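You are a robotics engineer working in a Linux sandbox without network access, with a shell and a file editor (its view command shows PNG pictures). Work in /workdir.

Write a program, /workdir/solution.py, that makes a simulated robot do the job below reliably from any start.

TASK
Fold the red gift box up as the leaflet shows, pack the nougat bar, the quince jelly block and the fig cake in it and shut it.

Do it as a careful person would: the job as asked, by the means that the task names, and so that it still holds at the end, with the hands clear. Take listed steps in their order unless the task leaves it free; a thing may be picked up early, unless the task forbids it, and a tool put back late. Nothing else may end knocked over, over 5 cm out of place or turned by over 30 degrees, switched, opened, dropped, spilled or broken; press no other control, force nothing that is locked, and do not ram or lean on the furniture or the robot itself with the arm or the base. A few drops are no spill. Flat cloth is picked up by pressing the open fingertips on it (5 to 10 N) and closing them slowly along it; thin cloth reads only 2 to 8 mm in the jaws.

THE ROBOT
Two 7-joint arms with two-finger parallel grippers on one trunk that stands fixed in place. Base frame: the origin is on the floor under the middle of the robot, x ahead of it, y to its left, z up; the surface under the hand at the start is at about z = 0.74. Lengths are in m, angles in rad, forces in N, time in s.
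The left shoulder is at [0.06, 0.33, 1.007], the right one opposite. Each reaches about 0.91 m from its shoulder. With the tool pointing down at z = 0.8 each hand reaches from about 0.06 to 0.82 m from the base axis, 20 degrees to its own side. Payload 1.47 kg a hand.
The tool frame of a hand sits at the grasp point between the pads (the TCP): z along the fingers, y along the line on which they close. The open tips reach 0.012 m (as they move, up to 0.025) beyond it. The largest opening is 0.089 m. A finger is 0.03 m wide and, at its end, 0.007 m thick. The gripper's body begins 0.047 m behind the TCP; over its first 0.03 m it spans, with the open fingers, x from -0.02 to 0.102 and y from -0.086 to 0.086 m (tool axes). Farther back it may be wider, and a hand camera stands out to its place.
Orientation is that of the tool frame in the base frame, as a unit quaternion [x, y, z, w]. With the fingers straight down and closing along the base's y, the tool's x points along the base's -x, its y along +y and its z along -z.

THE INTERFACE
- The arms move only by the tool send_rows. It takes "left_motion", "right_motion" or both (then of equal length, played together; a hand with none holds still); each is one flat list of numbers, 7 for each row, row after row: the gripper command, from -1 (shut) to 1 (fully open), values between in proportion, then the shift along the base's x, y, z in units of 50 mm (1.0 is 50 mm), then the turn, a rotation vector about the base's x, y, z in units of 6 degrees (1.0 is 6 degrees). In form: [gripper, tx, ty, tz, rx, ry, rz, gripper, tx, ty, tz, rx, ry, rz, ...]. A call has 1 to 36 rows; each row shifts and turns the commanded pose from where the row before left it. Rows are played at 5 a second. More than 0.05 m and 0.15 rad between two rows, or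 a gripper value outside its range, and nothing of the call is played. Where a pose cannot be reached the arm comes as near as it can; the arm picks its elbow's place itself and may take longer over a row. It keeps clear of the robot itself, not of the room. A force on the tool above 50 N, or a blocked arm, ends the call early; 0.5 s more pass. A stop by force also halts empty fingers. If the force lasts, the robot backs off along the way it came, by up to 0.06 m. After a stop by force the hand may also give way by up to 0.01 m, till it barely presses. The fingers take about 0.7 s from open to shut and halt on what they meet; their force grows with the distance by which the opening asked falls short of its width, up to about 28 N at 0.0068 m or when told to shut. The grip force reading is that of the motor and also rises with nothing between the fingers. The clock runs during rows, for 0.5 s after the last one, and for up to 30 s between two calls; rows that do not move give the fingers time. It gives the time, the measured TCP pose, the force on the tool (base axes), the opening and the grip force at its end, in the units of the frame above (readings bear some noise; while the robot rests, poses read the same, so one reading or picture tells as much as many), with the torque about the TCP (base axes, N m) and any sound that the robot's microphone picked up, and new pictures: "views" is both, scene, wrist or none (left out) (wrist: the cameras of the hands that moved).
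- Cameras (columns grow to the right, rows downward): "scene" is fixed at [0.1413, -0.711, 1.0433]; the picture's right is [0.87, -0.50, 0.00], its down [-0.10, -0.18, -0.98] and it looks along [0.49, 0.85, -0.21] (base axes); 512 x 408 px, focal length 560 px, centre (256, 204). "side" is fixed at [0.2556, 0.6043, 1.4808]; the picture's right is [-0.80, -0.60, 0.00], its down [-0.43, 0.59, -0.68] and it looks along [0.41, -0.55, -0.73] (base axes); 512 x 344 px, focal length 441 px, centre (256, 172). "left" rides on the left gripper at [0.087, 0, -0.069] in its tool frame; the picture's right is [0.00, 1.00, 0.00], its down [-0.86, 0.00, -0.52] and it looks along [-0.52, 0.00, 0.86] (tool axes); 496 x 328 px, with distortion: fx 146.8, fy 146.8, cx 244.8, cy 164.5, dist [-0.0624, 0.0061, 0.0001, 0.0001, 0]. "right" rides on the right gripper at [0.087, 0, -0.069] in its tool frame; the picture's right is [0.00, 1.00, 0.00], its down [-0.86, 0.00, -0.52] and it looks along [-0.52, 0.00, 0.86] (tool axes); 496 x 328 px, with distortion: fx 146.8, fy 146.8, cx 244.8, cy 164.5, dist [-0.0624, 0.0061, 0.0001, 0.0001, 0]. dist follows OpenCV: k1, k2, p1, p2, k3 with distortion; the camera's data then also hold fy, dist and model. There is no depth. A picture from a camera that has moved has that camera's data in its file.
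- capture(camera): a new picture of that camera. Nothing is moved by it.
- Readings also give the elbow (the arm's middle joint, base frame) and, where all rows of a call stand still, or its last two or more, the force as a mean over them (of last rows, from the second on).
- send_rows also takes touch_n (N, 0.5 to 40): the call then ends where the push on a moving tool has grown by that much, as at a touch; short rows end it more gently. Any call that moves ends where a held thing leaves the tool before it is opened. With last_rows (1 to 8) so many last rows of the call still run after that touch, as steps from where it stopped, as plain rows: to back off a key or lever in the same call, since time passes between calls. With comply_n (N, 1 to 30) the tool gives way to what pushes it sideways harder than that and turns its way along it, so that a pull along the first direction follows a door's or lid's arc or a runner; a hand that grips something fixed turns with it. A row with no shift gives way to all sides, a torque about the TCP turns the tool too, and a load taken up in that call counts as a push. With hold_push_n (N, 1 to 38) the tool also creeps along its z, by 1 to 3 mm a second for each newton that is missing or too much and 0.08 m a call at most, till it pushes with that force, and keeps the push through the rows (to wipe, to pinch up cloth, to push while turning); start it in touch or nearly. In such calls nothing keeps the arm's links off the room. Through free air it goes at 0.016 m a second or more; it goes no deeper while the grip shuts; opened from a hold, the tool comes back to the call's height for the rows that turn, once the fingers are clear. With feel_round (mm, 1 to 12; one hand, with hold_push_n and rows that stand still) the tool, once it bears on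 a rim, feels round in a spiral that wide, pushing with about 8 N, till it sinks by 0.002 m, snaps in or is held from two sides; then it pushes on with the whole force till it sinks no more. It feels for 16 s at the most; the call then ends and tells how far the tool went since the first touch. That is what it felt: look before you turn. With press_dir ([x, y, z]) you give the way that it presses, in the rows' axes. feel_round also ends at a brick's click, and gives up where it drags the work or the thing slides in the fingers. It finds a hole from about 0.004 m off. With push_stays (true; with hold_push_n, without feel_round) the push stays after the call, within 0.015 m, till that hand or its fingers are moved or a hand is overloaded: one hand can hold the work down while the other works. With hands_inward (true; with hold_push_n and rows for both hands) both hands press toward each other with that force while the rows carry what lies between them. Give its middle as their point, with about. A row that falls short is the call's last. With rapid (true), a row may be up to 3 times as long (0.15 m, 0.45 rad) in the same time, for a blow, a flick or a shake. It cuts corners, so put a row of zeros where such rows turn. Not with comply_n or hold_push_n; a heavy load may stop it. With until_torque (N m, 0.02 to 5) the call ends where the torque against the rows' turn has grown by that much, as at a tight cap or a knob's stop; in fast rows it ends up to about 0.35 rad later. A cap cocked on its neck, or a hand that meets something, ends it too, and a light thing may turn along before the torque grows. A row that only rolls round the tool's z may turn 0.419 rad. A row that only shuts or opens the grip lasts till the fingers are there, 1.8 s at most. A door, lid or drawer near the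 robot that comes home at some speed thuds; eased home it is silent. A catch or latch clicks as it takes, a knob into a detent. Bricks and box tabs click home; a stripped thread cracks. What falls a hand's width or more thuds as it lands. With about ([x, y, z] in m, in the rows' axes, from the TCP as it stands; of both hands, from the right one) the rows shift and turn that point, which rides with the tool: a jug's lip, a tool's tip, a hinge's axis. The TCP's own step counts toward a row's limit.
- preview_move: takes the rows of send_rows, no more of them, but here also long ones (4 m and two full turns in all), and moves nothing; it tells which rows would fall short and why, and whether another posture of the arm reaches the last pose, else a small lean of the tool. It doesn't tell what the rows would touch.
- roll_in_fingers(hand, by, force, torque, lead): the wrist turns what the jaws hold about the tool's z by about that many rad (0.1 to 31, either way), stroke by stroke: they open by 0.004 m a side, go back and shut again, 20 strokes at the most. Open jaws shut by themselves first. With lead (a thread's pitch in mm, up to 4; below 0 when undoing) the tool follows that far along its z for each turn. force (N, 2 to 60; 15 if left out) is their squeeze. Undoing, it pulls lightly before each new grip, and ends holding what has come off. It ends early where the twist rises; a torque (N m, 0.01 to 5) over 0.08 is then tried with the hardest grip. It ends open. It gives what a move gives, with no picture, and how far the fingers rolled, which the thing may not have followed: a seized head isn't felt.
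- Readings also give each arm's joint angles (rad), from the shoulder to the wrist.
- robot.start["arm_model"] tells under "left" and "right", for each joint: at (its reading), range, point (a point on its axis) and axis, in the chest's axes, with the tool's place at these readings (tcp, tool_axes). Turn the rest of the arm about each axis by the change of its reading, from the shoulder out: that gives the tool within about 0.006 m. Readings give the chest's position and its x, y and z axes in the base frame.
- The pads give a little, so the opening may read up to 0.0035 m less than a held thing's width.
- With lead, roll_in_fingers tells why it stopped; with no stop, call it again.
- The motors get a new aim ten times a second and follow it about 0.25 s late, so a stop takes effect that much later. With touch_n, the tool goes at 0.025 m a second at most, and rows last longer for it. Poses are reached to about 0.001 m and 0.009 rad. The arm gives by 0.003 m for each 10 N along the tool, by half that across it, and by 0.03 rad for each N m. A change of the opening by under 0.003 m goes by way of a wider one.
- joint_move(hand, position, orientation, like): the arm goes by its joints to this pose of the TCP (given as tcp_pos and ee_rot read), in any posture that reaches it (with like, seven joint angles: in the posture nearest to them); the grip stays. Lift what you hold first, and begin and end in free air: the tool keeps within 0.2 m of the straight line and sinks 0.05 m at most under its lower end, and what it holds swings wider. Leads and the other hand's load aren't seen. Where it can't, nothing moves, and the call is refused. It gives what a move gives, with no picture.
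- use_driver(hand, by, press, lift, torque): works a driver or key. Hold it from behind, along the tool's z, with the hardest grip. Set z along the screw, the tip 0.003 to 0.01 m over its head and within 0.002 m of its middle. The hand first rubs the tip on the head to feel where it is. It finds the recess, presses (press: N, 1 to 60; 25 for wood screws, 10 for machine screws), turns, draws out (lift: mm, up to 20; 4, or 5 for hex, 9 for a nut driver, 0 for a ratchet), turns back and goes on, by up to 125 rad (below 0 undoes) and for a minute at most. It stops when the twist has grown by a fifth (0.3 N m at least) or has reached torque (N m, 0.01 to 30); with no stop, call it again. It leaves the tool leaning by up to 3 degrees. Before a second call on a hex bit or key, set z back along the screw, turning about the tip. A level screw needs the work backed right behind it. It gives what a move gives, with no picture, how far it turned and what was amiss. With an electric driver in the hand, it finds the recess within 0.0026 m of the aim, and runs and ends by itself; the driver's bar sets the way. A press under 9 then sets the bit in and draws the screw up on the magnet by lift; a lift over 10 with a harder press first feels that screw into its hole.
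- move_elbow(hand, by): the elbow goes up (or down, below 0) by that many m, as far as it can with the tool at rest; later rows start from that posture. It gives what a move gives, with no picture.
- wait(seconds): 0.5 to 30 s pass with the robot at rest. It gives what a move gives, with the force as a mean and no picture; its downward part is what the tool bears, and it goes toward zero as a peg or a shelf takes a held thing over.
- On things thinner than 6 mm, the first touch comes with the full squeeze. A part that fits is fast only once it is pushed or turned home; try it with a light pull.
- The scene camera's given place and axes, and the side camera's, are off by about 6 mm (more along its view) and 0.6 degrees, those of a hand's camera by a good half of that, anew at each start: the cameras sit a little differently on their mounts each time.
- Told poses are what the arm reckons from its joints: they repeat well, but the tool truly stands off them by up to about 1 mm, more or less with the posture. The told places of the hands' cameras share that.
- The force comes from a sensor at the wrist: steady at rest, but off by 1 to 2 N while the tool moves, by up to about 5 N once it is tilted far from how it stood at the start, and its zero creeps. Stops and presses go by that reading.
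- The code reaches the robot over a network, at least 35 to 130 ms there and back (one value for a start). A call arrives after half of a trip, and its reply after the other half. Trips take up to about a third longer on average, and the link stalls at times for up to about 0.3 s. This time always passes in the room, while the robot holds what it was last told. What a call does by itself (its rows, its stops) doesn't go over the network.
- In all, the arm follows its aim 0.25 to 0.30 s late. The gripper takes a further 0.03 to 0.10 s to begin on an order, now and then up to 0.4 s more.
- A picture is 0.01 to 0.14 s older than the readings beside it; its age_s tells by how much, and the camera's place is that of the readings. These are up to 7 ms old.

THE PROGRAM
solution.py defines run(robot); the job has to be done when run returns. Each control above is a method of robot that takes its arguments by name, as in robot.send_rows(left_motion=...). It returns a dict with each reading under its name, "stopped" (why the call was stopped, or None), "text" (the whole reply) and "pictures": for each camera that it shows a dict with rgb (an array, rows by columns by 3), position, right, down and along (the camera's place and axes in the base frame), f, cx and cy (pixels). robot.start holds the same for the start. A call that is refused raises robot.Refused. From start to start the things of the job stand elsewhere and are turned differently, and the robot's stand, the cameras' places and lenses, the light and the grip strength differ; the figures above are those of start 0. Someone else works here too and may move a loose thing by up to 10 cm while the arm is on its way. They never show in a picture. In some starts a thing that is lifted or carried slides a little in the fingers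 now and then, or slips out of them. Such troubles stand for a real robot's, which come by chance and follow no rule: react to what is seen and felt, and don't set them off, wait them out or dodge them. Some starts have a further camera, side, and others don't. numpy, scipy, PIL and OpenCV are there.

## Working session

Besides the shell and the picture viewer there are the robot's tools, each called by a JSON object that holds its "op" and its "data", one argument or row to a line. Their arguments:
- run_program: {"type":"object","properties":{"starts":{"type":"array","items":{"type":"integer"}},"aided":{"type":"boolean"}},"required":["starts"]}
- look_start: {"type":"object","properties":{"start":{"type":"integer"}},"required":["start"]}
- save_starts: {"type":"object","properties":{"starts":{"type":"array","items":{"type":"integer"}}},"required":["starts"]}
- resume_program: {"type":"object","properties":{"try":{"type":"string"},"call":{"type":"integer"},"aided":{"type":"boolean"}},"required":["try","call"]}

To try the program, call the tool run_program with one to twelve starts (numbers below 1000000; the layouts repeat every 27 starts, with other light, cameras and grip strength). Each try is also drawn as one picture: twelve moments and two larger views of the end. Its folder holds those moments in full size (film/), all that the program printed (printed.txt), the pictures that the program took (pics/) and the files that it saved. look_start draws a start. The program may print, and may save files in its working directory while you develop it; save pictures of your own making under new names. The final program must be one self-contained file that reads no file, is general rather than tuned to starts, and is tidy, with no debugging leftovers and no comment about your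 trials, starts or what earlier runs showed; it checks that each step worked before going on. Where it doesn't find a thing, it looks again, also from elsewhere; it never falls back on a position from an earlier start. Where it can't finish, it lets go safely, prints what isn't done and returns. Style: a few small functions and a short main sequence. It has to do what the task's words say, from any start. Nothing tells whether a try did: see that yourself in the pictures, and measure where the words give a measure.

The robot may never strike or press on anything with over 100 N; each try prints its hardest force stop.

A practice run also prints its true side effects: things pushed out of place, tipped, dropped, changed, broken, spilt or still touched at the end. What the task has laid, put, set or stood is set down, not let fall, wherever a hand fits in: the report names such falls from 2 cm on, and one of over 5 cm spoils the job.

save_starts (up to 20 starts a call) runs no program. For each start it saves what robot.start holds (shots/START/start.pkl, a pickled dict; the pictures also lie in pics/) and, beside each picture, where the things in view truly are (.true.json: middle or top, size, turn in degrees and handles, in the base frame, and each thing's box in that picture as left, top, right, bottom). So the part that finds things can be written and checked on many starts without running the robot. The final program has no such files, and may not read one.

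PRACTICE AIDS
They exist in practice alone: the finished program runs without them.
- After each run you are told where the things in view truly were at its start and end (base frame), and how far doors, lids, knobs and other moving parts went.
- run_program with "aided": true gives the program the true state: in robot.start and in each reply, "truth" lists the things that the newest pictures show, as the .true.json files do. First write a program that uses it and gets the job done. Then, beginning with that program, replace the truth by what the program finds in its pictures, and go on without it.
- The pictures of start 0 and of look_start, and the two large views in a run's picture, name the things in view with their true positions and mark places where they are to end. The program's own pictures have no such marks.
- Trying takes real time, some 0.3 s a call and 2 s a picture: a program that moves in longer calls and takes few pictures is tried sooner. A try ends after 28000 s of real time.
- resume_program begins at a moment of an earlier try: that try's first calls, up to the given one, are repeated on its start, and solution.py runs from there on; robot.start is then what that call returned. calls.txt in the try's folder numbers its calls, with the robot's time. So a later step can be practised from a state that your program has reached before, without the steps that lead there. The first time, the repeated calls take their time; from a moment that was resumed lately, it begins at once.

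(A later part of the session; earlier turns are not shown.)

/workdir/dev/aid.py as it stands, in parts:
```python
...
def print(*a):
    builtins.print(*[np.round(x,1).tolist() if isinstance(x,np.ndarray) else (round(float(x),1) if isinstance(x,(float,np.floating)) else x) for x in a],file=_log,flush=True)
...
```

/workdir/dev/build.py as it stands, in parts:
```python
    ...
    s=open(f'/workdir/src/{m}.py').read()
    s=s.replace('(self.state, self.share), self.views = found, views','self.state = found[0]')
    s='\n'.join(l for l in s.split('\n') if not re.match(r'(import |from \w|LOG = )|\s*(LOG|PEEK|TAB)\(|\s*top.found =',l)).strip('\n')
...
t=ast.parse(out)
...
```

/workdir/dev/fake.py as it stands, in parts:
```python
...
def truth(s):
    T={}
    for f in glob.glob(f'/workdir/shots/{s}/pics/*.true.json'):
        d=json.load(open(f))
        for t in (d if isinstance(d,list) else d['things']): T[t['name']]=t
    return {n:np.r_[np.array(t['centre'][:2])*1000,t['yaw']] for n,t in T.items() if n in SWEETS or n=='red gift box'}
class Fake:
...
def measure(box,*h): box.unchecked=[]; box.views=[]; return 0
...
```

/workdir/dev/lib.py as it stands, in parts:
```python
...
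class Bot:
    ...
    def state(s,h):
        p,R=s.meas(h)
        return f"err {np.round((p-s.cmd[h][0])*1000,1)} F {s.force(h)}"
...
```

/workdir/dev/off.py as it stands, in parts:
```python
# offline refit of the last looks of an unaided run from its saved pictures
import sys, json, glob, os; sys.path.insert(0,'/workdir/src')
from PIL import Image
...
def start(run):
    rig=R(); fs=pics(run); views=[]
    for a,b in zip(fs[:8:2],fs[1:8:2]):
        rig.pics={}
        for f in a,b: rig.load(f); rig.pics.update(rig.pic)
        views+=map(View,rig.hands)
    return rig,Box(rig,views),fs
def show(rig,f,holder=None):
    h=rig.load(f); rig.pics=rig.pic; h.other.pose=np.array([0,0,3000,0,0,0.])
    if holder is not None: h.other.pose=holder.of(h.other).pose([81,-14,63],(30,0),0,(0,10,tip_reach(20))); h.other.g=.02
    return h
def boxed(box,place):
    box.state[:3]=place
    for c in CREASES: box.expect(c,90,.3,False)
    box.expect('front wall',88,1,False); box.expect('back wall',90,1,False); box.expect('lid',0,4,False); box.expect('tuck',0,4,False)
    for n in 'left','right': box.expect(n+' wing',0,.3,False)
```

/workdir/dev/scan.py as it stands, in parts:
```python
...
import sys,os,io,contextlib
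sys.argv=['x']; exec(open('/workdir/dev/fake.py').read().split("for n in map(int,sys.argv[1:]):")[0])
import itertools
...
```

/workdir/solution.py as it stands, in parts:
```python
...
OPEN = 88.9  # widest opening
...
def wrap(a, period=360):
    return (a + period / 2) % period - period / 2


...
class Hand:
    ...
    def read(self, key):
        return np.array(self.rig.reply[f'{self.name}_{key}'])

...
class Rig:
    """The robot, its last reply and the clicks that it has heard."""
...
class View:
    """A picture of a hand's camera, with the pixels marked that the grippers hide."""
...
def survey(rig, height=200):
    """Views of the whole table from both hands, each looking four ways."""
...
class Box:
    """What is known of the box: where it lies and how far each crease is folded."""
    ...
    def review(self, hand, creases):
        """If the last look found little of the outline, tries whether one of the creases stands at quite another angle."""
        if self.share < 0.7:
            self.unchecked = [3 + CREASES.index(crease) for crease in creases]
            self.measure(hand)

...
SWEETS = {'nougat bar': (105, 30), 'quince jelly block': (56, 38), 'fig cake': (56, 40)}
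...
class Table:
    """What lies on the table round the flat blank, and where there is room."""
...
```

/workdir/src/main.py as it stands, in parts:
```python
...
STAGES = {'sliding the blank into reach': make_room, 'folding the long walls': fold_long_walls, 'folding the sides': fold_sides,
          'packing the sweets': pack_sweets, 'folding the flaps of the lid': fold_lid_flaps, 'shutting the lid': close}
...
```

```bash
cd /workdir; diff dev/bak/sol071.py dev/bak/sol073.py; echo ----; sed -n '/^class Box/,/^def /p' solution.py
```

```text
540a541,546
>     def review(self, hand, creases):
>         """If the last look found little of the outline, tries whether one of the creases stands at quite another angle."""
>         if self.share < 0.7:
>             self.unchecked = [3 + CREASES.index(crease) for crease in creases]
>             self.measure(hand)
> 
1123c1129
<     hand.touch(pose(62), 2, 1.5)
---
>     hand.touch(pose(57), 2, 1.5)
1126c1132
<     return height < 68.5
---
>     return 58.5 < height < 68.5
1342,1344d1347
< SIDE_VIEW = (190, -10, 170), 55, 90
< 
< 
1418c1421
<         box.expect('lid', 6, 6)
---
>         box.expect('lid', 4, 4, False)
1492a1496,1501
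> def look_at_lid(hand, box):
>     """Measures the box from the side, where the angles of the lid and its flaps show best."""
>     box.look(hand, (190, -10, 170), 55, 90)
>     box.review(hand, ['lid', 'tuck', 'left wing', 'right wing'])
> 
> 
1499c1508
<         box.look(hand.other, *SIDE_VIEW)
---
>         look_at_lid(hand.other, box)
1516c1525
<         box.look(hand, *SIDE_VIEW)
---
>         look_at_lid(hand, box)
1522c1531
<         box.look(hand, *SIDE_VIEW)
---
>         look_at_lid(hand, box)
1552c1561
<         return level and box['lid'] > 80
---
>         return level and box.share > 0.45 and box['lid'] > 80
----
class Box:
    """What is known of the box: where it lies and how far each crease is folded."""

    def __init__(self, rig, views):
        self.doubt, self.unchecked = np.full(len(CREASES), 0.3), []
        self.state = search(views[:2] + views[-2:], np.r_[540, 20, 0, np.zeros(len(CREASES))], 220, 180)
        mounts = {hand.name: hand.mount for hand in rig.hands}
        self.state, share = fit(views, self.state, np.r_[10, 10, 5, self.doubt / 30], mounts)
        if share < 0.5:
            raise Unfinished('finding the flat box')

    def __getitem__(self, crease):
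        return self.state[3 + CREASES.index(crease)]

    def expect(self, crease, angle, doubt=4, check=True):
        """Notes where a step should have left a crease, for the next look to check."""
        k = CREASES.index(crease)
        self.state[3 + k], self.doubt[k] = angle, doubt
        self.unchecked += [3 + k] * check

    @property
    def place(self):
        return self.state[:3].copy()

    @property
    def lid_angles(self):
        return self['back wall'], self['lid'], self['tuck']

    def away(self, place):
        return np.linalg.norm((self.place - place) * [1, 1, 2])

    def of(self, hand):
        return Frame(*self.place, hand.side)

    def raised(self):
        """Points of the box that stand clear of the table."""
        points = np.vstack([points[::3] @ turn.T + shift for points, (turn, shift) in zip(RIMS, placed(self.state))])
        return points[points[:, 2] > TABLE + 25]

    def measure(self, *hands):
        """Brings the state up to date from where the hands are; returns how far the box has moved."""
        views, spread, before = [View(hand) for hand in hands], np.r_[6, 6, 4, self.doubt], self.place
        found = fit(views, self.state, spread)
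        while self.unchecked:
            index, state = self.unchecked.pop(0), self.state.copy()
            state[index] = likeliest(views, found[0], index)
            if abs(state[index] - found[0][index]) > 12:
                other = fit(views, state, spread)
                if other[1] > found[1] + 0.04:
                    found, self.state = other, state
        if found[1] < 0.55:
            other = fit(views, search(views, self.state, 126, 36), spread)
            found = other if other[1] > max(found[1] + 0.15, 0.6) else found
        if found[1] < 0.3:
            found = self.state, found[1]
        self.state = found[0]
        return self.away(before)

    def review(self, hand, creases):
        """If the last look found little of the outline, tries whether one of the creases stands at quite another angle."""
        if self.share < 0.7:
            self.unchecked = [3 + CREASES.index(crease) for crease in creases]
            self.measure(hand)

    def ready(self, hand, turn=270):
        """Brings the hand beside the box; the less it is turned, the farther out the elbow has to be."""
        pose, out = self.of(hand).pose([200, -30, 200], turn=turn), max(1 - turn / 240, 0)
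        hand.go(np.r_[pose[:5], hand.hub(hand.pose[5])[5]], step=40)
        if np.abs(hand.posture(pose[5], out) - hand.read('joint angles')).max() > 0.8:
            hand.unwind(pose[5], out)
        hand.go(pose, step=40)

    def look(self, hand, at=(170, -10, 190), lean=10, turn=270):
        """Measures the box from a viewpoint in its own frame, and follows it if it has moved far."""
        for _ in range(3):
            hand.go(self.of(hand).pose(at, (lean, 0), turn), gap=OPEN, rest=2)
            if self.measure(hand) < 30:
                break


# Seeing the sweets and the table

SWEET_HIGH = 16.0
SWEETS = {'nougat bar': (105, 30), 'quince jelly block': (56, 38), 'fig cake': (56, 40)}
COLOUR = {'nougat bar': (0, -1.5, 3), 'quince jelly block': (0.3, 2.3, -1.7), 'fig cake': (-3, 3, 0)}
SIDE_SHOWN = {'nougat bar': 0, 'quince jelly block': SWEET_HIGH, 'fig cake': SWEET_HIGH}


class Top:
    """The views merged into one picture from above, of the plane at height z; colours are relative to the table's."""

    def __init__(self, views, middle, half, step, z=SWEET_HIGH / 2):
        self.views, self.step, self.corner = views, step, np.subtract(middle, half)
        self.xy = np.dstack(np.mgrid[0:2 * half[0]:step, 0:2 * half[1]:step]) + self.corner
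        layers = []
        for view in views:
            pixels = view.pixels(np.dstack([self.xy, np.full(self.xy.shape[:2], TABLE + z)]))
            hidden = np.dstack([sample(view.clear, pixels) == 0] * 3)
            layers.append(np.ma.array(np.log(sample(view.rgb, pixels) + 8) - view.wood, mask=hidden))
        merged = np.ma.median(np.ma.stack(layers), 0)
        self.log, self.seen = merged.filled(-2).astype('f4'), ~np.ma.getmaskarray(merged)[..., 0]
        self.warm, self.yellow = np.moveaxis(-np.diff(self.log), 2, 0)

    def paint(self, shapes, margin=0):
        """The mask of the shapes, grown by the margin."""
        mask = np.ones(self.xy.shape[:2], 'u1')
        for shape in shapes:
            cv2.fillPoly(mask, [np.round((shape - self.corner)[:, ::-1] / self.step).astype('i4')], 0)
        return cv2.distanceTransform(mask, cv2.DIST_L2, 5) <= margin / self.step

    def mean(self, image, yaw, size, at=(0, 0)):
        """The image's mean over a rectangle that is turned by yaw, for every place."""
        n = int((np.hypot(*size) / 2 + np.hypot(*at)) / self.step) + 1
        inside = np.abs(np.dstack(np.mgrid[-n:n + 1, -n:n + 1]) * self.step @ spin(yaw) - at) - np.divide(size, 2)
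        kernel = np.clip(0.5 - inside / self.step, 0, 1).prod(2)
        return cv2.filter2D(image.astype('f4'), -1, kernel / kernel.sum(), borderType=cv2.BORDER_REPLICATE)


def outline_contrast(views, name, places):
```

```bash
cd /workdir; sed -i "s/'self.state = found\[0\]')/'self.state, self.share = found')/" dev/build.py; python3 dev/build.py solution.py; diff solution.py dev/bak/sol073.py; grep -n "SIDE_VIEW\|self.views\|box.views" solution.py; sed -n '1112,1133p;1405,1600p' solution.py; echo; cat dev/fake.py; cat dev/chain.py
```

```text
unused []
twice set()
1585 lines; long []
538c538
<         self.state, self.share = found
---
>         self.state = found[0]
575:        self.views, self.step, self.corner = views, step, np.subtract(middle, half)
    hand.go(rest=6, hold_push_n=10, **DOWN)
    hand.go(hand.shifted([0, 0, 30]), step=5)
    hand.rise(170)


def press_lid(hand, box):
    """Presses the lid home; True if a light touch afterwards finds it level with the walls."""
    frame = box.of(hand)

    def pose(z):
        return frame.pose([0, -22, z], turn=270)

    hand.fly(pose(160), pose(92), gap=0)
    hand.touch(pose(62), 4, 2)
    hand.go(rest=5, hold_push_n=10, push_stays=True, **DOWN)
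    hand.rig.wait(8)
    hand.go(pose(80), step=6, rest=4)
    hand.touch(pose(57), 2, 1.5)
    height = hand.where(frame)[2]
    hand.rise(170)
    return 58.5 < height < 68.5

        box.expect('front wall', 82)
        box.ready(hand)
        insist('holding the box down', lambda: pin(holder, box, (122, 0), 47))
        return box['front wall'] > 70

    def back_raised():
        swing(Edge(hand, box, BACK, 10), box.lid_angles, 56, 24)
        hand.rise(170)
        box.expect('back wall', 14, 8)
        box.expect('lid', 2, 3, False)
        box.look(hand, (120, 120, 200), 0)
        return box['back wall'] + box['lid'] > 6

    def back_stands():
        fold_back(Edge(hand, box, BACK, 10), box.lid_angles)
        box.expect('back wall', 86)
        box.expect('lid', 4, 4, False)
        box.look(hand, (180, 20, 250))
        return box['back wall'] > 72

    insist('holding the box down', base_held)
    lift(hand, box, 'tuck', lambda: Edge(hand, box, BACK, 20), (255, 56, 52), ((110, 130, 160), 0))
    lift(hand, box, 'front wall', lambda: Edge(hand, box, FRONT, 32), (108.7, 62, 50, 11, True), ((110, -20, 160), 0))
    insist('folding the front wall up', front_stands)
    insist('lifting the back wall', back_raised)
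    insist('folding the back wall up', back_stands)
    holder.rise(150)


def clamp_by(hand, box, table):
    """Has this hand hold the box by its front wall, for the other one to work on it."""
    def clamped():
        box.look(hand, (170, -50, 200))
        return clamp(hand, box, table.work_place - [15, 0, 0])

    box.ready(hand.other)
    box.ready(hand)
    insist('holding the box by its front wall', clamped)
    box.expect('front wall', 87, 2, False)
    box.look(hand.other)


def fold_ears(hand, box):
    """Folds in both ears on this hand's side."""
    def folded():
        place = box.place
        fold_ear(hand, box, face)
        box.expect(ear, 93)
        box.look(hand, (170, 0, 120), 60, 90)
        box.state[:3] = (box.place + place) / 2
        return box[ear] > 70

    box.ready(hand, 90)
    for face, ear in (-1, f'{hand.name} front ear'), (1, f'{hand.name} back ear'):
        insist(f'folding the {ear} in', folded)


def fold_side(hand, box):
    """Raises the side wall on this hand's side and locks it over the ears."""
    box.ready(hand)
    lift(hand, box, f'{hand.name} inner wall', lambda: Blade(hand, box, OUT, -15), (215, 66, 52), ())
    raise_wall(Blade(hand, box, OUT, -15))
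    box.ready(hand, 0)
    insist(f'locking the {hand.name} side wall', lambda: roll_wall(hand, box), 2)
    for crease in 'outer wall', 'wall top', 'inner wall':
        box.expect(f'{hand.name} {crease}', 90, 1, False)


def fold_sides(rig, box, table):
    """All four ears go in before a side is locked, as a locked side leaves the long walls no play."""
    hand = rig.nearest(table.work_place)
    clamp_by(hand.other, box, table)
    fold_ears(hand, box)
    unclamp(hand.other)
    clamp_by(hand, box, table)
    fold_ears(hand.other, box)
    fold_side(hand.other, box)
    unclamp(hand)
    clamp_by(hand.other, box, table)
    fold_side(hand, box)
    unclamp(hand.other)
    stand_by(hand.other, box)
    stand_by(hand, box)
    box.measure(*rig.hands)


def pack_sweets(rig, box, table):
    for name in SWEETS:
        insist(f'packing the {name}', lambda: pack(rig, box, table, name), 7)


def look_at_lid(hand, box):
    """Measures the box from the side, where the angles of the lid and its flaps show best."""
    box.look(hand, (190, -10, 170), 55, 90)
    box.review(hand, ['lid', 'tuck', 'left wing', 'right wing'])


def steady_by(hand, box):
    """Has this hand hold the box down by a side wall, and the other one check that."""
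    def steadied():
        hand.rise(150)
        box.ready(hand, 0)
        met = steady(hand, box)
        look_at_lid(hand.other, box)
        return met and np.linalg.norm(hand.where(box.of(hand))[:2] - [89, -14]) < 8

    hand.other.rise(150)
    box.ready(hand.other, 90)
    insist('holding the box down', steadied)


def fold_lid_flaps(rig, box, table):
    """The tuck flap comes first, as folded wings would be in the way of the hand that bends it."""
    hand = rig.nearest(table.work_place).other

    def tuck_folded():
        box.ready(hand, 250)
        fold_tuck(hand, box, *box.lid_angles)
        box.expect('tuck', 74, 6)
        box.ready(hand, 90)
        look_at_lid(hand, box)
        return box['tuck'] > 55

    def wing_folded():
        fold_wing(hand, box, box['lid'])
        box.expect(f'{hand.name} wing', 90)
        look_at_lid(hand, box)
        return box[f'{hand.name} wing'] > 75

    steady_by(hand.other, box)
    insist('folding the tuck flap', tuck_folded)
    insist(f'folding the {hand.name} wing', wing_folded)
    steady_by(hand, box)
    hand = hand.other
    insist(f'folding the {hand.name} wing', wing_folded)


def close(rig, box, table):
    """Tucks the flap in behind the front wall and presses the lid home."""
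    def tucked_in():
        if not hand.other.push:
            steady_by(hand.other, box)
        box.ready(hand)
        shut(hand, box, *box.lid_angles)
        box.expect('lid', 84, 8)
        box.expect('tuck', 94, 1, False)
        box.look(hand)
        if box['lid'] < 58:
            box.expect('tuck', 72, 6)
        return box['lid'] >= 58

    def pressed():
        level = press_lid(hand, box)
        box.expect('lid', 90)
        box.expect('tuck', 88, 1, False)
        box.look(hand)
        return level and box.share > 0.45 and box['lid'] > 80

    hand = rig.nearest(table.work_place)
    insist('tucking the flap in', tucked_in)
    insist('shutting the lid', pressed)


STAGES = {'sliding the blank into reach': make_room, 'folding the long walls': fold_long_walls, 'folding the sides': fold_sides,
          'packing the sweets': pack_sweets, 'folding the flaps of the lid': fold_lid_flaps, 'shutting the lid': close}


def run(robot):
    rig, to_do = Rig(robot), list(STAGES)
    try:
        views = survey(rig)
        box = Box(rig, views)
        table = Table(views, box.place)
        for stage in STAGES.values():
            stage(rig, box, table)
            print(f'Done: {to_do.pop(0)}.')
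    except (Unfinished, robot.Refused) as step:
        print(f'Gave up at {step}. Not done: {", ".join(to_do)}.')
        for hand in rig.hands:
            unclamp(hand)

# kinematic stand-in: catches Python errors, far reaches and near misses
import os,sys
from v import *
if os.environ.get('SRC'):
    for m in ('core','see','top','steps','carry','main'): del sys.modules[m]
    sys.path.insert(0,os.environ['SRC']); from main import *
from kin import Arm
import core,see,top,steps,carry,main,json,traceback,types
def truth(s):
    T={}
    for f in glob.glob(f'/workdir/shots/{s}/pics/*.true.json'):
        d=json.load(open(f))
        for t in (d if isinstance(d,list) else d['things']): T[t['name']]=t
    return {n:np.r_[np.array(t['centre'][:2])*1000,t['yaw']] for n,t in T.items() if n in SWEETS or n=='red gift box'}
class Fake:
    class Refused(Exception): pass
    def __init__(s,n):
        s.start=pickle.load(open(f'/workdir/shots/{n}/start.pkl','rb')); s.r=dict(s.start); s.t=0; s.far={}; s.calls=0; s.arm={h:Arm(s.start,h) for h in ('left','right')}; s.trace=[]
    def reply(s,**k): s.calls+=1; s.r={**s.r,'stopped':None,'text':'','heard':None,**k}; return s.r
    def wait(s,seconds): s.t+=seconds; return s.reply()
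    def capture(s,camera): return {'pictures':s.start['pictures']}
    def joint_move(s,hand,position,orientation,like):
        a=s.arm[hand]; q0=a.q.copy(); a.nearest(np.array(position),Rot.from_quat(orientation).as_matrix(),np.array(like)); s.t+=.6+np.abs(a.q-q0).max()*1.2
        s.trace.append((hand,'JUMP',a.q.copy(),a.swing(q0,a.q))); return s.reply(**{hand+'_tcp_pos':position,hand+'_ee_rot':orientation,hand+'_joint angles':a.q.copy(),hand+'_elbow':a.elbow()})
    def move_elbow(s,hand,by):
        a=s.arm[hand]; a.lift(by); s.t+=2; s.trace.append((hand,'ELBOW',a.q.copy(),0)); return s.reply(**{hand+'_joint angles':a.q.copy(),hand+'_elbow':a.elbow()})
    def send_rows(s,**k):
        o={}; chain=[f.name for f in traceback.extract_stack() if f.filename.split('/')[-1] in('steps.py','carry.py','main.py') and f.name[0]!='<'][-2:]; who=[f.name for f in traceback.extract_stack() if f.filename.split('/')[-1] in('steps.py','carry.py','main.py')][-1:]
        for h,side in (('left',-1),('right',1)):
            if h+'_motion' not in k: continue
            rows=np.reshape(k[h+'_motion'],(-1,7)); assert 1<=len(rows)<=36; p=np.array(s.r[h+'_tcp_pos']); R=Rot.from_quat(s.r[h+'_ee_rot'])
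            for i,r in enumerate(rows):
                assert np.linalg.norm(r[1:4])<=1.0001 and np.linalg.norm(r[4:])*6<=8.59,(who,r)
                p=p+r[1:4]*.05; R=Rot.from_rotvec(r[4:]*6,degrees=True)*R
                d=np.linalg.norm(p*1000+R.apply([0,0,-270])-[60,-330*side,1007])
                if d>700: s.far[who[0] if who else '']=max(s.far.get(who[0] if who else '',0),round(d))
                e=s.arm[h].track(p,R.as_matrix()); s.trace.append((h,'/'.join(chain),s.arm[h].q.copy(),e))
                if 'touch_n' in k and who!=['take'] and i>=len(rows)*.62: break
            g=(r[0]+1)/2*OPEN
            o.update({h+'_joint angles':s.arm[h].q.copy(),h+'_elbow':s.arm[h].elbow(),h+'_tcp_pos':p,h+'_ee_rot':R.as_quat(),h+'_finger_gap':max(g,3)/1000,h+'_grasp_force':3 if g else 28,h+'_wrist_force':[0,0,k.get('hold_push_n',0)]})
        s.t+=len(rows)*.2+.6
        if 'touch_n' in k and who!=['take']: o['stopped']='touch'
        if who==['roll_wall']: o['heard']='click'
        return s.reply(**o)
for m in (core,see,top,steps,carry,main): m.PEEK=m.TAB=lambda *a:0; m.LOG=lambda *a:OUT.append(a) if a[0] in('pack','front') else 0
def measure(box,*h): box.unchecked=[]; box.views=[]; return 0
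Box.share=1; Box.measure=measure; Table.spot=lambda t,n,v:t.sweets[n]; carry.View=lambda h:0
for n in map(int,sys.argv[1:]):
    OUT=[]; T=truth(n); f=Fake(n); rig=Rig(f); b=T['red gift box']
    for h in rig.hands: h.rig=rig
    f.capture=lambda camera:{'pictures':{camera:{'dist':[0,0],'fy':f.start['pictures'][camera]['f'],**{k:v for k,v in f.start['pictures'][camera].items() if v is not None}}}}
    V=[View(h) for h in rig.hands]; box=Box.__new__(Box); box.state=np.r_[b,np.zeros(16)]; box.doubt=np.zeros(16); box.unchecked=[]
    top.table_edge=lambda v,b,axis,*a:(402 if n in (0,2,3,11,15,17,18,26) else 353) if axis==0 else -404 if n in (3,5,13) else -354 if n in (2,15,11,17,19) else -254 if n in (0,4,24,9,21,25) else -304; table=Table(V,b); table.sweets={k:T[k].copy() for k in SWEETS}
    keep=see.View; see.View=lambda h:0; see.survey(rig); see.View=keep
    try:
        for st in STAGES.values(): st(rig,box,table)
    except Exception: print(traceback.format_exc()[-500:])
    print(n,b.astype(int),round(f.t),f.calls,f.far,*[f'{a[1][0]}{a[2][0]}{a[3]:.0f}' if a[0]=='pack' else f'{a[1]:.0f}' for a in OUT])
    import itertools
    for h in ('left','right'):
        for k,g in itertools.groupby([t for t in f.trace if t[0]==h],key=lambda t:t[1]):
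            g=list(g); Q=np.array([t[2] for t in g]); e=max(t[3] for t in g); lim=f.arm[h].range; near=np.minimum(Q-lim[:,0],lim[:,1]-Q).min(0)
            bad=[f'j{i+1}:{near[i]:.2f}' for i in range(7) if near[i]<.1]
            if os.environ.get('V') or bad or e>(300 if k=='JUMP' else 1.5): print('  ',h[0],k[-28:],' '.join(f'{v:.1f}' for v in Q[-1]),f'e{e:.0f}' if e>1.5 else '',*bad)
import sys,pickle,copy; sys.path.insert(0,'/workdir/dev')
from off import *
import see
run='072_start169'
rig,box,fs=start(run); F={int(os.path.basename(f)[:3]):f for f in fs}
def rep(t): print(t,np.round(box.place,1),round(box.share,2),*[f'{c}={box[c]:.0f}' for c in ('front wall','back wall','lid','tuck','left wing','right wing')])
def look(n,other=None):
    h=show(rig,F[n]); fr=box.of(h.other)
    if other=='base': h.other.pose=fr.pose([10,30,3],(38,0),0); h.other.g=0
    if other=='side': h.other.pose=fr.pose([122,0,3],(47,0),0); h.other.g=0
    if other=='clamp': h.other.pose=fr.pose([40,-48,40],(20,0),270); h.other.g=0.003
    if other=='steady': h.other.pose=fr.pose([81,-14,63],(30,0),0,(0,10,tip_reach(20))); h.other.g=.02
    box.measure(h); rep(n)
def two(a,b):
    rig.pics={}
    for n in a,b: rig.load(F[n]); rig.pics.update(rig.pic)
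    box.measure(*rig.hands); rep(a)
box.state[2]=wrap(box.state[2]+90)-90
two(24,25); two(33,34); look(52,'base')
for n in 69,85: box.expect('tuck',15,8); look(n,'base')
box.expect('front wall',15,8); look(102,'base'); box.expect('front wall',82); look(125,'side')
box.expect('back wall',14,8); box.expect('lid',2,3,False); look(132,'side')
box.expect('back wall',86); box.expect('lid',6,6); look(149,'side')
look(159); box.expect('front wall',87,2,False); look(167,'clamp')
for n,e in (186,'left front ear'),(200,'left back ear'): box.expect(e,93); look(n,'clamp')
look(211); box.expect('front wall',87,2,False); look(219,'clamp')
for n,e in (237,'right front ear'),(250,'right back ear'): box.expect(e,93); look(n,'clamp')
box.expect('right inner wall',15,8); look(269,'clamp')
for c in 'outer wall','wall top','inner wall': box.expect('right '+c,90,1,False)
look(308); box.expect('front wall',87,2,False); look(317,'clamp'); box.expect('left inner wall',15,8); look(332,'clamp')
for c in 'outer wall','wall top','inner wall': box.expect('left '+c,90,1,False)
two(375,376); look(396); two(409,410); look(430); two(442,443); look(464); two(476,477); look(493,'steady')
box.expect('tuck',74,6); look(513,'steady'); box.expect('right wing',90); look(525,'steady'); look(542,'steady'); box.expect('left wing',90); look(555,'steady')
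box.expect('lid',84,8); box.expect('tuck',94,1,False); look(582); box.expect('lid',90); box.expect('tuck',88,1,False); look(592)
```

```bash
cd /workdir; cp solution.py dev/bak/sol074.py; cat > dev/built_test.py <<'E'
# runs the BUILT file end to end on a kinematic stand-in, with its real Box.measure / review, and on real pictures
import sys,re,pickle,glob,json,traceback,os,importlib.util
sys.path.insert(0,'/workdir/dev'); sys.path.insert(0,'/workdir/src')
import numpy as np
from scipy.spatial.transform import Rotation as Rot
from kin import Arm
def load():
    sp=importlib.util.spec_from_file_location('S','/workdir/solution.py'); S=importlib.util.module_from_spec(sp); sp.loader.exec_module(S); return S
src=open('/workdir/dev/fake.py').read()
S=load(); SWEETS=S.SWEETS; OPEN=S.OPEN
exec(src[src.index('def truth'):src.index('for m in (core,see')].replace("f.filename.split('/')[-1] in('steps.py','carry.py','main.py')","f.filename.endswith('solution.py') and f.name not in('go','touch','send','play','fly','rise','<lambda>','_send','step')"))
mode=sys.argv[1]
if mode=='fake':
  for n,share in (7,.9),(8,.6):
    S=load(); T=truth(n); f=Fake(n); rig=S.Rig(f); b=T['red gift box']
    f.capture=lambda camera:{'pictures':{camera:{'dist':[0,0],'fy':f.start['pictures'][camera]['f'],**{k:v for k,v in f.start['pictures'][camera].items() if v is not None}}}}
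    V=[S.View(h) for h in rig.hands]; box=S.Box.__new__(S.Box); box.state=np.r_[b,np.zeros(16)]; box.doubt=np.zeros(16); box.unchecked=[]
    S.table_edge=lambda v,b,axis,*a:353 if axis==0 else -304; table=S.Table(V,b); table.sweets={k:T[k].copy() for k in SWEETS}
    S.Table.spot=lambda t,n,v:t.sweets[n]; S.View=lambda h:0; S.fit=lambda v,s,*a:(s.copy(),share); S.likeliest=lambda v,s,i:s[i]; S.search=lambda v,s,*a:s
    S.survey(rig)
    for k,st in S.STAGES.items():
        try: st(rig,box,table); print(n,'ok',k)
        except Exception: print(n,k,traceback.format_exc()[-400:])
else:
    import off
    off.View,off.Box=S.View,S.Box
    run=sys.argv[2]; rig,box,fs=off.start(run); print(type(box).__module__,fs[-1])
    box.state[2]=S.wrap(box.state[2]+90)-90
    off.boxed(box,box.place)
    h=off.show(rig,fs[-1]); box.state[:3]=eval(sys.argv[3]); box.measure(h); print(box.share,box.place,box['lid']); box.share=.5; box.review(h,['lid','tuck','left wing','right wing']); print(box.share,box['lid'],box['tuck'])
E
ls runs | tail -5; tail -12 runs/073_start170/printed.txt; (timeout 100 python3 dev/built_test.py fake &  timeout 100 python3 dev/built_test.py pics 073_start170 "(480,20,0)" & wait); grep -h "touch" runs/07[01]*/calls.txt | tail -3
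```

```text
072_start174
073_start170
073_start171
073_start172
073_start196
    if step():
       ~~~~^^
  File "solution.py", line 1508, in steadied
    look_at_lid(hand.other, box)
    ~~~~~~~~~~~^^^^^^^^^^^^^^^^^
  File "solution.py", line 1499, in look_at_lid
    box.review(hand, ['lid', 'tuck', 'left wing', 'right wing'])
    ~~~~~~~~~~^^^^^^^^^^^^^^^^^^^^^^^^^^^^^^^^^^^^^^^^^^^^^^^^^^
  File "solution.py", line 543, in review
    if self.share < 0.7:
       ^^^^^^^^^^
AttributeError: 'Box' object has no attribute 'share'. Did you mean: 'state'?
S /workdir/runs/073_start170/pics/534_right.png
0.271356783919598 [480.  20.   0.] 0.0
0.3264705882352941 40.83396769449207 0.35549306413473764
7 ok sliding the blank into reach
7 ok folding the long walls
Not done yet: locking the right side wall.
Not done yet: locking the right side wall.
7 folding the sides     fold_side(hand.other, box)
    ~~~~~~~~~^^^^^^^^^^^^^^^^^
  File "/workdir/solution.py", line 1468, in fold_side
    insist(f'locking the {hand.name} side wall', lambda: roll_wall(hand, box), 2)
    ~~~~~~^^^^^^^^^^^^^^^^^^^^^^^^^^^^^^^^^^^^^^^^^^^^^^^^^^^^^^^^^^^^^^^^^^^^^^^
  File "/workdir/solution.py", line 34, in insist
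    raise Unfinished(what)
S.Unfinished: locking the right side wall

Not done yet: packing the nougat bar.
Not done yet: packing the nougat bar.
Not done yet: packing the nougat bar.
Not done yet: packing the nougat bar.
Not done yet: packing the nougat bar.
Not done yet: packing the nougat bar.
Not done yet: packing the nougat bar.
7 packing the sweets  <module>
    try: st(rig,box,table); print(n,'ok',k)
         ~~^^^^^^^^^^^^^^^
  File "/workdir/solution.py", line 1493, in pack_sweets
    insist(f'packing the {name}', lambda: pack(rig, box, table, name), 7)
    ~~~~~~^^^^^^^^^^^^^^^^^^^^^^^^^^^^^^^^^^^^^^^^^^^^^^^^^^^^^^^^^^^^^^^
  File "/workdir/solution.py", line 34, in insist
    raise Unfinished(what)
S.Unfinished: packing the nougat bar

7 ok folding the flaps of the lid
7 ok shutting the lid
8 ok sliding the blank into reach
8 ok folding the long walls
Not done yet: locking the right side wall.
Not done yet: locking the right side wall.
8 folding the sides     fold_side(hand.other, box)
    ~~~~~~~~~^^^^^^^^^^^^^^^^^
  File "/workdir/solution.py", line 1468, in fold_side
    insist(f'locking the {hand.name} side wall', lambda: roll_wall(hand, box), 2)
    ~~~~~~^^^^^^^^^^^^^^^^^^^^^^^^^^^^^^^^^^^^^^^^^^^^^^^^^^^^^^^^^^^^^^^^^^^^^^^
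  File "/workdir/solution.py", line 34, in insist
    raise Unfinished(what)
S.Unfinished: locking the right side wall

Not done yet: packing the nougat bar.
Not done yet: packing the nougat bar.
Not done yet: packing the nougat bar.
Not done yet: packing the nougat bar.
Not done yet: packing the nougat bar.
Not done yet: packing the nougat bar.
Not done yet: packing the nougat bar.
8 packing the sweets  <module>
    try: st(rig,box,table); print(n,'ok',k)
         ~~^^^^^^^^^^^^^^^
  File "/workdir/solution.py", line 1493, in pack_sweets
    insist(f'packing the {name}', lambda: pack(rig, box, table, name), 7)
    ~~~~~~^^^^^^^^^^^^^^^^^^^^^^^^^^^^^^^^^^^^^^^^^^^^^^^^^^^^^^^^^^^^^^^
  File "/workdir/solution.py", line 34, in insist
    raise Unfinished(what)
S.Unfinished: packing the nougat bar

8 ok folding the flaps of the lid
8 ok shutting the lid
```

```bash
cd /workdir; nproc; for d in runs/0{5,6,7}*; do echo -n "$(basename $d) "; stat -c %y $d/printed.txt 2>/dev/null | cut -c12-19; done | awk '{split($1,a,"_"); n[a[1]]++; t[a[1]]=$2} END{for(k in n) print k,n[k],t[k]}' | sort; tail -14 runs/072_start174/calls.txt | cut -c1-260
```

```text
2
050 1 02:10:32
051 4 02:56:03
052 1 03:40:14
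053 1 04:04:47
054 1 04:22:56
055 4 04:27:31
056 4 05:13:16
057 6 05:22:38
058 1 05:24:12
059 4 05:30:13
060 4 06:24:40
061 4 07:46:37
062 4 08:42:34
063 1 08:53:38
064 1 08:56:20
065 1 08:58:39
066 4 09:38:11
067 4 10:18:09
068 4 11:01:34
069 1 11:44:47
070 1 11:52:07
071 4 12:37:01
072 4 13:15:40
073 4 13:52:50
579 1177.9 s send_rows
580 1179.3 s send_rows
581 1181.6 s send_rows
582 1181.7 s capture
583 1184.4 s send_rows
584 1185.3 s send_rows
585 1188.9 s send_rows
586 1190.6 s send_rows
587 1199.2 s wait
588 1201.4 s send_rows
589 1204.2 s send_rows
590 1205.8 s send_rows
591 1208.1 s send_rows
592 1208.2 s capture
```

{"op": "run_program", "data": {
  "starts": [173,175,177,223],
  "aided": false
}}

```text
start 173: the program ran to its end; ended at 1193 s after 589 calls; force stops 0; side effects: none; picture: runs/074_start173/film.png
truly, at the start (base frame, m): red gift box middle [0.564, -0.002, 0.741], turned -59.0 degrees; nougat bar middle [0.757, -0.184, 0.748], turned 71.0 degrees; red gift box inside top [0.568, 0.0, 0.743], turned -59.0 degrees; quince jelly block middle [0.802, -0.29, 0.748], turned -1.0 degrees; fig cake middle [0.715, 0.246, 0.748], turned 27.0 degrees; red gift box right front ear middle [0.551, -0.128, 0.741], turned to -0.0 degrees (shut 90.0, open 0.0); red gift box right inner wall middle [0.659, -0.16, 0.741], turned to -0.0 degrees (shut 90.0, open 0.0); red gift box right wall top middle [0.642, -0.131, 0.741], turned to -0.0 degrees (shut 90.0, open 0.0); red gift box right outer wall middle [0.624, -0.101, 0.741], turned to -0.0 degrees (shut 90.0, open 0.0); red gift box front wall middle [0.498, -0.043, 0.741], turned to 0.0 degrees (shut 90.0, open 0.0); long peg middle [0.619, -0.5, 0.798], turned 90.0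 degrees; short peg middle [0.571, -0.5, 0.778], turned 90.0 degrees; red gift box right back ear middle [0.681, -0.048, 0.741], turned to 0.0 degrees (shut 90.0, open 0.0); red gift box left inner wall middle [0.469, 0.155, 0.741], turned to -0.0 degrees (shut 90.0, open 0.0); red gift box left wall top middle [0.486, 0.126, 0.741], turned to -0.0 degrees (shut 90.0, open 0.0); red gift box left front ear middle [0.447, 0.044, 0.741], turned to -0.0 degrees (shut 90.0, open 0.0)
truly, at the end (base frame, m): red gift box middle [0.454, -0.069, 0.741], turned -88.0 degrees; nougat bar middle [0.441, -0.07, 0.751], turned -88.0 degrees; red gift box inside top [0.458, -0.069, 0.743], turned -88.0 degrees; quince jelly block middle [0.479, -0.098, 0.751], turned 91.0 degrees; fig cake middle [0.477, -0.033, 0.751], turned 92.0 degrees; red gift box left wall top middle [0.451, 0.011, 0.804], turned to 94.2 degrees (shut 90.0, open 0.0); red gift box left lid wing middle [0.454, 0.004, 0.779], turned to 89.0 degrees (shut 90.0, open 0.0); red gift box left outer wall middle [0.451, 0.015, 0.773], turned to 89.6 degrees (shut 90.0, open 0.0); red gift box left front ear middle [0.423, 0.01, 0.773], turned to 89.4 degrees (shut 90.0, open 0.0); red gift box left inner wall middle [0.451, 0.008, 0.773], turned to 85.2 degrees (shut 90.0, open 0.0); red gift box left back ear middle [0.477, 0.012, 0.771], turned to 89.4 degrees (shut 90.0, open 0.0); red gift box lid middle [0.455, -0.069, 0.802], turned to 92.4 degrees (shut 90.0, open 0.0); red gift box tuck flap middle [0.41, -0.07, 0.772], turned to 87.0 degrees (shut 90.0, open 0.0); red gift box front wall middle [0.405, -0.07, 0.773], turned to 86.2 degrees (shut 90.0, open 0.0); red gift box back wall middle [0.5,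 -0.067, 0.773], turned to 90.5 degrees (shut 90.0, open 0.0); red gift box right wall top middle [0.457, -0.149, 0.804], turned to 94.4 degrees (shut 90.0, open 0.0)
truly, parts that move: red gift box right front ear turns from 90 (shut) to 0 (open) degrees: -0 at the start, -16.2 to 164.7 on the way, 89.4 at the end; red gift box right inner wall turns from 90 (shut) to 0 (open) degrees: -0 at the start, -0 to 103.1 on the way, 84.9 at the end; red gift box right wall top turns from 90 (shut) to 0 (open) degrees: -0 at the start, -0 to 97.6 on the way, 94.4 at the end; red gift box right outer wall turns from 90 (shut) to 0 (open) degrees: -0 at the start, -0 to 90.7 on the way, 89.6 at the end; red gift box front wall turns from 90 (shut) to 0 (open) degrees: 0 at the start, -0.5 to 142.4 on the way, 86.2 at the end; red gift box right back ear turns from 90 (shut) to 0 (open) degrees: 0 at the start, -23.5 to 158.8 on the way, 89.4 at the end; red gift box left inner wall turns from 90 (shut) to 0 (open) degrees: -0 at the start, -0 to 102.9 on the way, 85.2 at the end; red gift box left wall top turns from 90 (shut) to 0 (open) degrees: -0 at the start, -0 to 97.8 on the way, 94.2 at the end
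Done: sliding the blank into reach.
Done: folding the long walls.
Done: folding the sides.
Not done yet: packing the nougat bar.
Not done yet: packing the quince jelly block.
Done: packing the sweets.
Done: folding the flaps of the lid.
Done: shutting the lid.

start 175: the program ran to its end; ended at 1119 s after 559 calls; force stops 0; side effects: none; picture: runs/074_start175/film.png
truly, at the start (base frame, m): red gift box middle [0.523, -0.07, 0.741], turned -75.0 degrees; nougat bar middle [0.67, -0.273, 0.748], turned -138.0 degrees; red gift box inside top [0.527, -0.069, 0.743], turned -75.0 degrees; quince jelly block middle [0.612, -0.401, 0.748], turned 100.0 degrees; fig cake middle [0.589, 0.143, 0.748], turned -176.0 degrees; red gift box left inner wall middle [0.477, 0.108, 0.741], turned to -0.0 degrees (shut 90.0, open 0.0); red gift box left wall top middle [0.485, 0.075, 0.741], turned to -0.0 degrees (shut 90.0, open 0.0); red gift box left outer wall middle [0.494, 0.041, 0.741], turned to -0.0 degrees (shut 90.0, open 0.0); red gift box left front ear middle [0.424, 0.008, 0.741], turned to -0.0 degrees (shut 90.0, open 0.0); red gift box left back ear middle [0.572, 0.046, 0.741], turned to 0.0 degrees (shut 90.0, open 0.0); cross head middle [0.575, 0.295, 0.753], turned 135.0 degrees; red gift box front wall middle [0.448, -0.089, 0.741], turned to 0.0 degrees (shut 90.0, open 0.0); red gift box left lid wing middle [0.648, 0.06, 0.741], turned to 0.0 degrees (shut 90.0, open 0.0); red gift box back wall middle [0.599, -0.05, 0.741], turned to -0.0 degrees (shut 90.0, open 0.0); red gift box lid middle [0.673, -0.031, 0.741], turned to -0.0 degrees (shut 90.0, open 0.0); finial nut middle [0.55, 0.38, 0.756], turned 90.0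 degrees
truly, at the end (base frame, m): red gift box middle [0.454, -0.066, 0.741], turned -88.0 degrees; nougat bar middle [0.441, -0.066, 0.751], turned 92.0 degrees; quince jelly block middle [0.479, -0.097, 0.751], turned -87.0 degrees; fig cake middle [0.477, -0.029, 0.751], turned 92.0 degrees; red gift box left wall top middle [0.451, 0.014, 0.804], turned to 94.5 degrees (shut 90.0, open 0.0); red gift box left lid wing middle [0.454, 0.007, 0.779], turned to 89.0 degrees (shut 90.0, open 0.0); red gift box left outer wall middle [0.45, 0.018, 0.773], turned to 89.6 degrees (shut 90.0, open 0.0); red gift box left inner wall middle [0.451, 0.011, 0.773], turned to 84.8 degrees (shut 90.0, open 0.0); red gift box left front ear middle [0.423, 0.013, 0.772], turned to 89.4 degrees (shut 90.0, open 0.0); red gift box left back ear middle [0.476, 0.015, 0.771], turned to 89.4 degrees (shut 90.0, open 0.0); red gift box lid middle [0.454, -0.066, 0.802], turned to 92.2 degrees (shut 90.0, open 0.0); red gift box tuck flap middle [0.41, -0.067, 0.772], turned to 87.2 degrees (shut 90.0, open 0.0); red gift box front wall middle [0.406, -0.068, 0.773], turned to 87.6 degrees (shut 90.0, open 0.0); red gift box back wall middle [0.5, -0.064, 0.773], turned to 90.7 degrees (shut 90.0, open 0.0); red gift box right wall top middle [0.457, -0.146, 0.804], turned to 94.3 degrees (shut 90.0, open 0.0); red gift box right lid wing middle [0.459, -0.138, 0.779], turned to 89.6 degrees (shut 90.0, open 0.0)
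truly, parts that move: red gift box left inner wall turns from 90 (shut) to 0 (open) degrees: -0 at the start, -0 to 110 on the way, 84.8 at the end; red gift box left wall top turns from 90 (shut) to 0 (open) degrees: -0 at the start, -0 to 96.5 on the way, 94.5 at the end; red gift box left outer wall turns from 90 (shut) to 0 (open) degrees: -0 at the start, -0.1 to 90.8 on the way, 89.6 at the end; red gift box left front ear turns from 90 (shut) to 0 (open) degrees: -0 at the start, -25.5 to 161.5 on the way, 89.4 at the end; red gift box left back ear turns from 90 (shut) to 0 (open) degrees: 0 at the start, -20.3 to 159 on the way, 89.4 at the end; red gift box front wall turns from 90 (shut) to 0 (open) degrees: 0 at the start, -0.2 to 145.7 on the way, 87.6 at the end; red gift box left lid wing turns from 90 (shut) to 0 (open) degrees: 0 at the start, -18.1 to 147.8 on the way, 89 at the end; red gift box back wall turns from 90 (shut) to 0 (open) degrees: -0 at the start, -0 to 145.1 on the way, 90.7 at the end
Done: sliding the blank into reach.
Done: folding the long walls.
Done: folding the sides.
Not done yet: packing the nougat bar.
Not done yet: packing the quince jelly block.
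Done: packing the sweets.
Done: folding the flaps of the lid.
Done: shutting the lid.

start 177: the program ran to its end; ended at 1142 s after 534 calls; force stops 0; side effects: none; picture: runs/074_start177/film.png
truly, at the start (base frame, m): red gift box middle [0.582, -0.081, 0.741], turned -60.0 degrees; nougat bar middle [0.617, -0.358, 0.748], turned -79.0 degrees; red gift box inside top [0.585, -0.079, 0.743], turned -60.0 degrees; quince jelly block middle [0.819, -0.262, 0.748], turned 80.0 degrees; fig cake middle [0.634, 0.234, 0.748], turned -45.0 degrees; red gift box left inner wall middle [0.49, 0.078, 0.741], turned to -0.0 degrees (shut 90.0, open 0.0); red gift box left wall top middle [0.507, 0.049, 0.741], turned to -0.0 degrees (shut 90.0, open 0.0); red gift box left outer wall middle [0.524, 0.019, 0.741], turned to -0.0 degrees (shut 90.0, open 0.0); red gift box left front ear middle [0.466, -0.032, 0.741], turned to -0.0 degrees (shut 90.0, open 0.0); red gift box left back ear middle [0.598, 0.044, 0.741], turned to 0.0 degrees (shut 90.0, open 0.0); cross head middle [0.575, 0.345, 0.753], turned 135.0 degrees; red gift box left lid wing middle [0.668, 0.077, 0.741], turned to 0.0 degrees (shut 90.0, open 0.0); red gift box right front ear middle [0.565, -0.206, 0.741], turned to -0.0 degrees (shut 90.0, open 0.0); short peg middle [0.571, -0.5, 0.778], turned 90.0 degrees; long peg middle [0.619, -0.5, 0.798], turned 90.0 degrees; red gift box front wall middle [0.514, -0.12, 0.741], turned to 0.0 degrees (shut 90.0, open 0.0)
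truly, at the end (base frame, m): red gift box middle [0.451, -0.069, 0.741], turned -88.0 degrees; nougat bar middle [0.437, -0.073, 0.751], turned 92.0 degrees; red gift box inside top [0.455, -0.069, 0.743], turned -88.0 degrees; quince jelly block middle [0.477, -0.101, 0.751], turned 91.0 degrees; fig cake middle [0.473, -0.033, 0.751], turned -86.0 degrees; red gift box left wall top middle [0.449, 0.011, 0.804], turned to 94.4 degrees (shut 90.0, open 0.0); red gift box left lid wing middle [0.451, 0.003, 0.779], turned to 89.0 degrees (shut 90.0, open 0.0); red gift box left outer wall middle [0.449, 0.014, 0.773], turned to 89.6 degrees (shut 90.0, open 0.0); red gift box left front ear middle [0.419, 0.01, 0.773], turned to 89.4 degrees (shut 90.0, open 0.0); red gift box left inner wall middle [0.449, 0.007, 0.773], turned to 84.9 degrees (shut 90.0, open 0.0); red gift box left back ear middle [0.474, 0.012, 0.771], turned to 89.4 degrees (shut 90.0, open 0.0); red gift box lid middle [0.452, -0.069, 0.802], turned to 91.9 degrees (shut 90.0, open 0.0); red gift box tuck flap middle [0.407, -0.071, 0.772], turned to 87.6 degrees (shut 90.0, open 0.0); red gift box front wall middle [0.402, -0.071, 0.773], turned to 84.6 degrees (shut 90.0, open 0.0); red gift box back wall middle [0.497, -0.068, 0.773], turned to 91.1 degrees (shut 90.0, open 0.0); red gift box right wall top middle [0.454, -0.149, 0.804], turned to 94.1 degrees (shut 90.0, open 0.0)
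truly, parts that move: red gift box left inner wall turns from 90 (shut) to 0 (open) degrees: -0 at the start, -0 to 109.5 on the way, 84.9 at the end; red gift box left wall top turns from 90 (shut) to 0 (open) degrees: -0 at the start, -0 to 94.8 on the way, 94.4 at the end; red gift box left outer wall turns from 90 (shut) to 0 (open) degrees: -0 at the start, -0.1 to 91.1 on the way, 89.6 at the end; red gift box left front ear turns from 90 (shut) to 0 (open) degrees: -0 at the start, -18.4 to 166.6 on the way, 89.4 at the end; red gift box left back ear turns from 90 (shut) to 0 (open) degrees: 0 at the start, -16.9 to 157.7 on the way, 89.4 at the end; red gift box left lid wing turns from 90 (shut) to 0 (open) degrees: 0 at the start, -15.7 to 147.2 on the way, 89 at the end; red gift box right front ear turns from 90 (shut) to 0 (open) degrees: -0 at the start, -19.2 to 160.7 on the way, 89.4 at the end; red gift box front wall turns from 90 (shut) to 0 (open) degrees: 0 at the start, -0.2 to 143.3 on the way, 84.6 at the end
Done: sliding the blank into reach.
Done: folding the long walls.
Done: folding the sides.
Done: packing the sweets.
Done: folding the flaps of the lid.
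Done: shutting the lid.

start 223: the program ran to its end; ended at 1102 s after 523 calls; force stops 0; side effects: none; picture: runs/074_start223/film.png
truly, at the start (base frame, m): red gift box middle [0.448, 0.03, 0.741], turned -84.0 degrees; nougat bar middle [0.678, -0.22, 0.748], turned 126.0 degrees; red gift box inside top [0.452, 0.03, 0.743], turned -84.0 degrees; quince jelly block middle [0.475, -0.24, 0.748], turned -42.0 degrees; fig cake middle [0.691, 0.286, 0.748], turned 125.0 degrees; red gift box left outer wall middle [0.435, 0.144, 0.741], turned to -0.0 degrees (shut 90.0, open 0.0); red gift box left wall top middle [0.431, 0.179, 0.741], turned to -0.0 degrees (shut 90.0, open 0.0); red gift box left inner wall middle [0.428, 0.213, 0.741], turned to -0.0 degrees (shut 90.0, open 0.0); red gift box left back ear middle [0.513, 0.138, 0.741], turned to 0.0 degrees (shut 90.0, open 0.0); red gift box left front ear middle [0.361, 0.121, 0.741], turned to -0.0 degrees (shut 90.0, open 0.0); red gift box right inner wall middle [0.468, -0.153, 0.741], turned to -0.0 degrees (shut 90.0, open 0.0); red gift box back wall middle [0.525, 0.038, 0.741], turned to -0.0 degrees (shut 90.0, open 0.0); red gift box front wall middle [0.37, 0.021, 0.741], turned to 0.0 degrees (shut 90.0, open 0.0); long peg middle [0.569, -0.45, 0.798], turned 90.0 degrees; red gift box right wall top middle [0.464, -0.119, 0.741], turned to -0.0 degrees (shut 90.0, open 0.0); red gift box left lid wing middle [0.59, 0.141, 0.741], turned to 0.0 degrees (shut 90.0, open 0.0)
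truly, at the end (base frame, m): red gift box middle [0.448, 0.078, 0.741], turned -83.0 degrees; nougat bar middle [0.437, 0.074, 0.751], turned -83.0 degrees; red gift box inside top [0.452, 0.078, 0.743], turned -83.0 degrees; quince jelly block middle [0.478, 0.048, 0.751], turned 97.0 degrees; fig cake middle [0.468, 0.117, 0.751], turned 97.0 degrees; red gift box right wall top middle [0.458, -0.002, 0.805], turned to 86.9 degrees (shut 90.0, open 0.0); red gift box right lid wing middle [0.459, 0.006, 0.779], turned to 89.1 degrees (shut 90.0, open 0.0); red gift box right outer wall middle [0.458, -0.005, 0.773], turned to 89.6 degrees (shut 90.0, open 0.0); red gift box right front ear middle [0.429, -0.005, 0.773], turned to 89.5 degrees (shut 90.0, open 0.0); red gift box right inner wall middle [0.457, 0.002, 0.774], turned to 92.5 degrees (shut 90.0, open 0.0); red gift box right back ear middle [0.483, 0.001, 0.771], turned to 89.4 degrees (shut 90.0, open 0.0); red gift box lid middle [0.449, 0.078, 0.802], turned to 92.1 degrees (shut 90.0, open 0.0); red gift box tuck flap middle [0.405, 0.072, 0.772], turned to 87.3 degrees (shut 90.0, open 0.0); red gift box front wall middle [0.399, 0.072, 0.773], turned to 84.5 degrees (shut 90.0, open 0.0); red gift box left wall top middle [0.438, 0.157, 0.804], turned to 93.8 degrees (shut 90.0, open 0.0); red gift box back wall middle [0.494, 0.083, 0.773], turned to 90.9 degrees (shut 90.0, open 0.0)
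truly, parts that move: red gift box left outer wall turns from 90 (shut) to 0 (open) degrees: -0 at the start, -0.1 to 90.9 on the way, 89.6 at the end; red gift box left wall top turns from 90 (shut) to 0 (open) degrees: -0 at the start, -0.1 to 96.4 on the way, 93.8 at the end; red gift box left inner wall turns from 90 (shut) to 0 (open) degrees: -0 at the start, -0 to 110.8 on the way, 85.5 at the end; red gift box left back ear turns from 90 (shut) to 0 (open) degrees: 0 at the start, -21.4 to 158.6 on the way, 89.4 at the end; red gift box left front ear turns from 90 (shut) to 0 (open) degrees: -0 at the start, -24.8 to 160.9 on the way, 89.4 at the end; red gift box right inner wall turns from 90 (shut) to 0 (open) degrees: -0 at the start, -0 to 110.3 on the way, 92.5 at the end; red gift box back wall turns from 90 (shut) to 0 (open) degrees: -0 at the start, -0 to 145.6 on the way, 90.9 at the end; red gift box front wall turns from 90 (shut) to 0 (open) degrees: 0 at the start, 0 to 145.3 on the way, 84.5 at the end
Done: sliding the blank into reach.
Done: folding the long walls.
Done: folding the sides.
Done: packing the sweets.
Done: folding the flaps of the lid.
Done: shutting the lid.
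```

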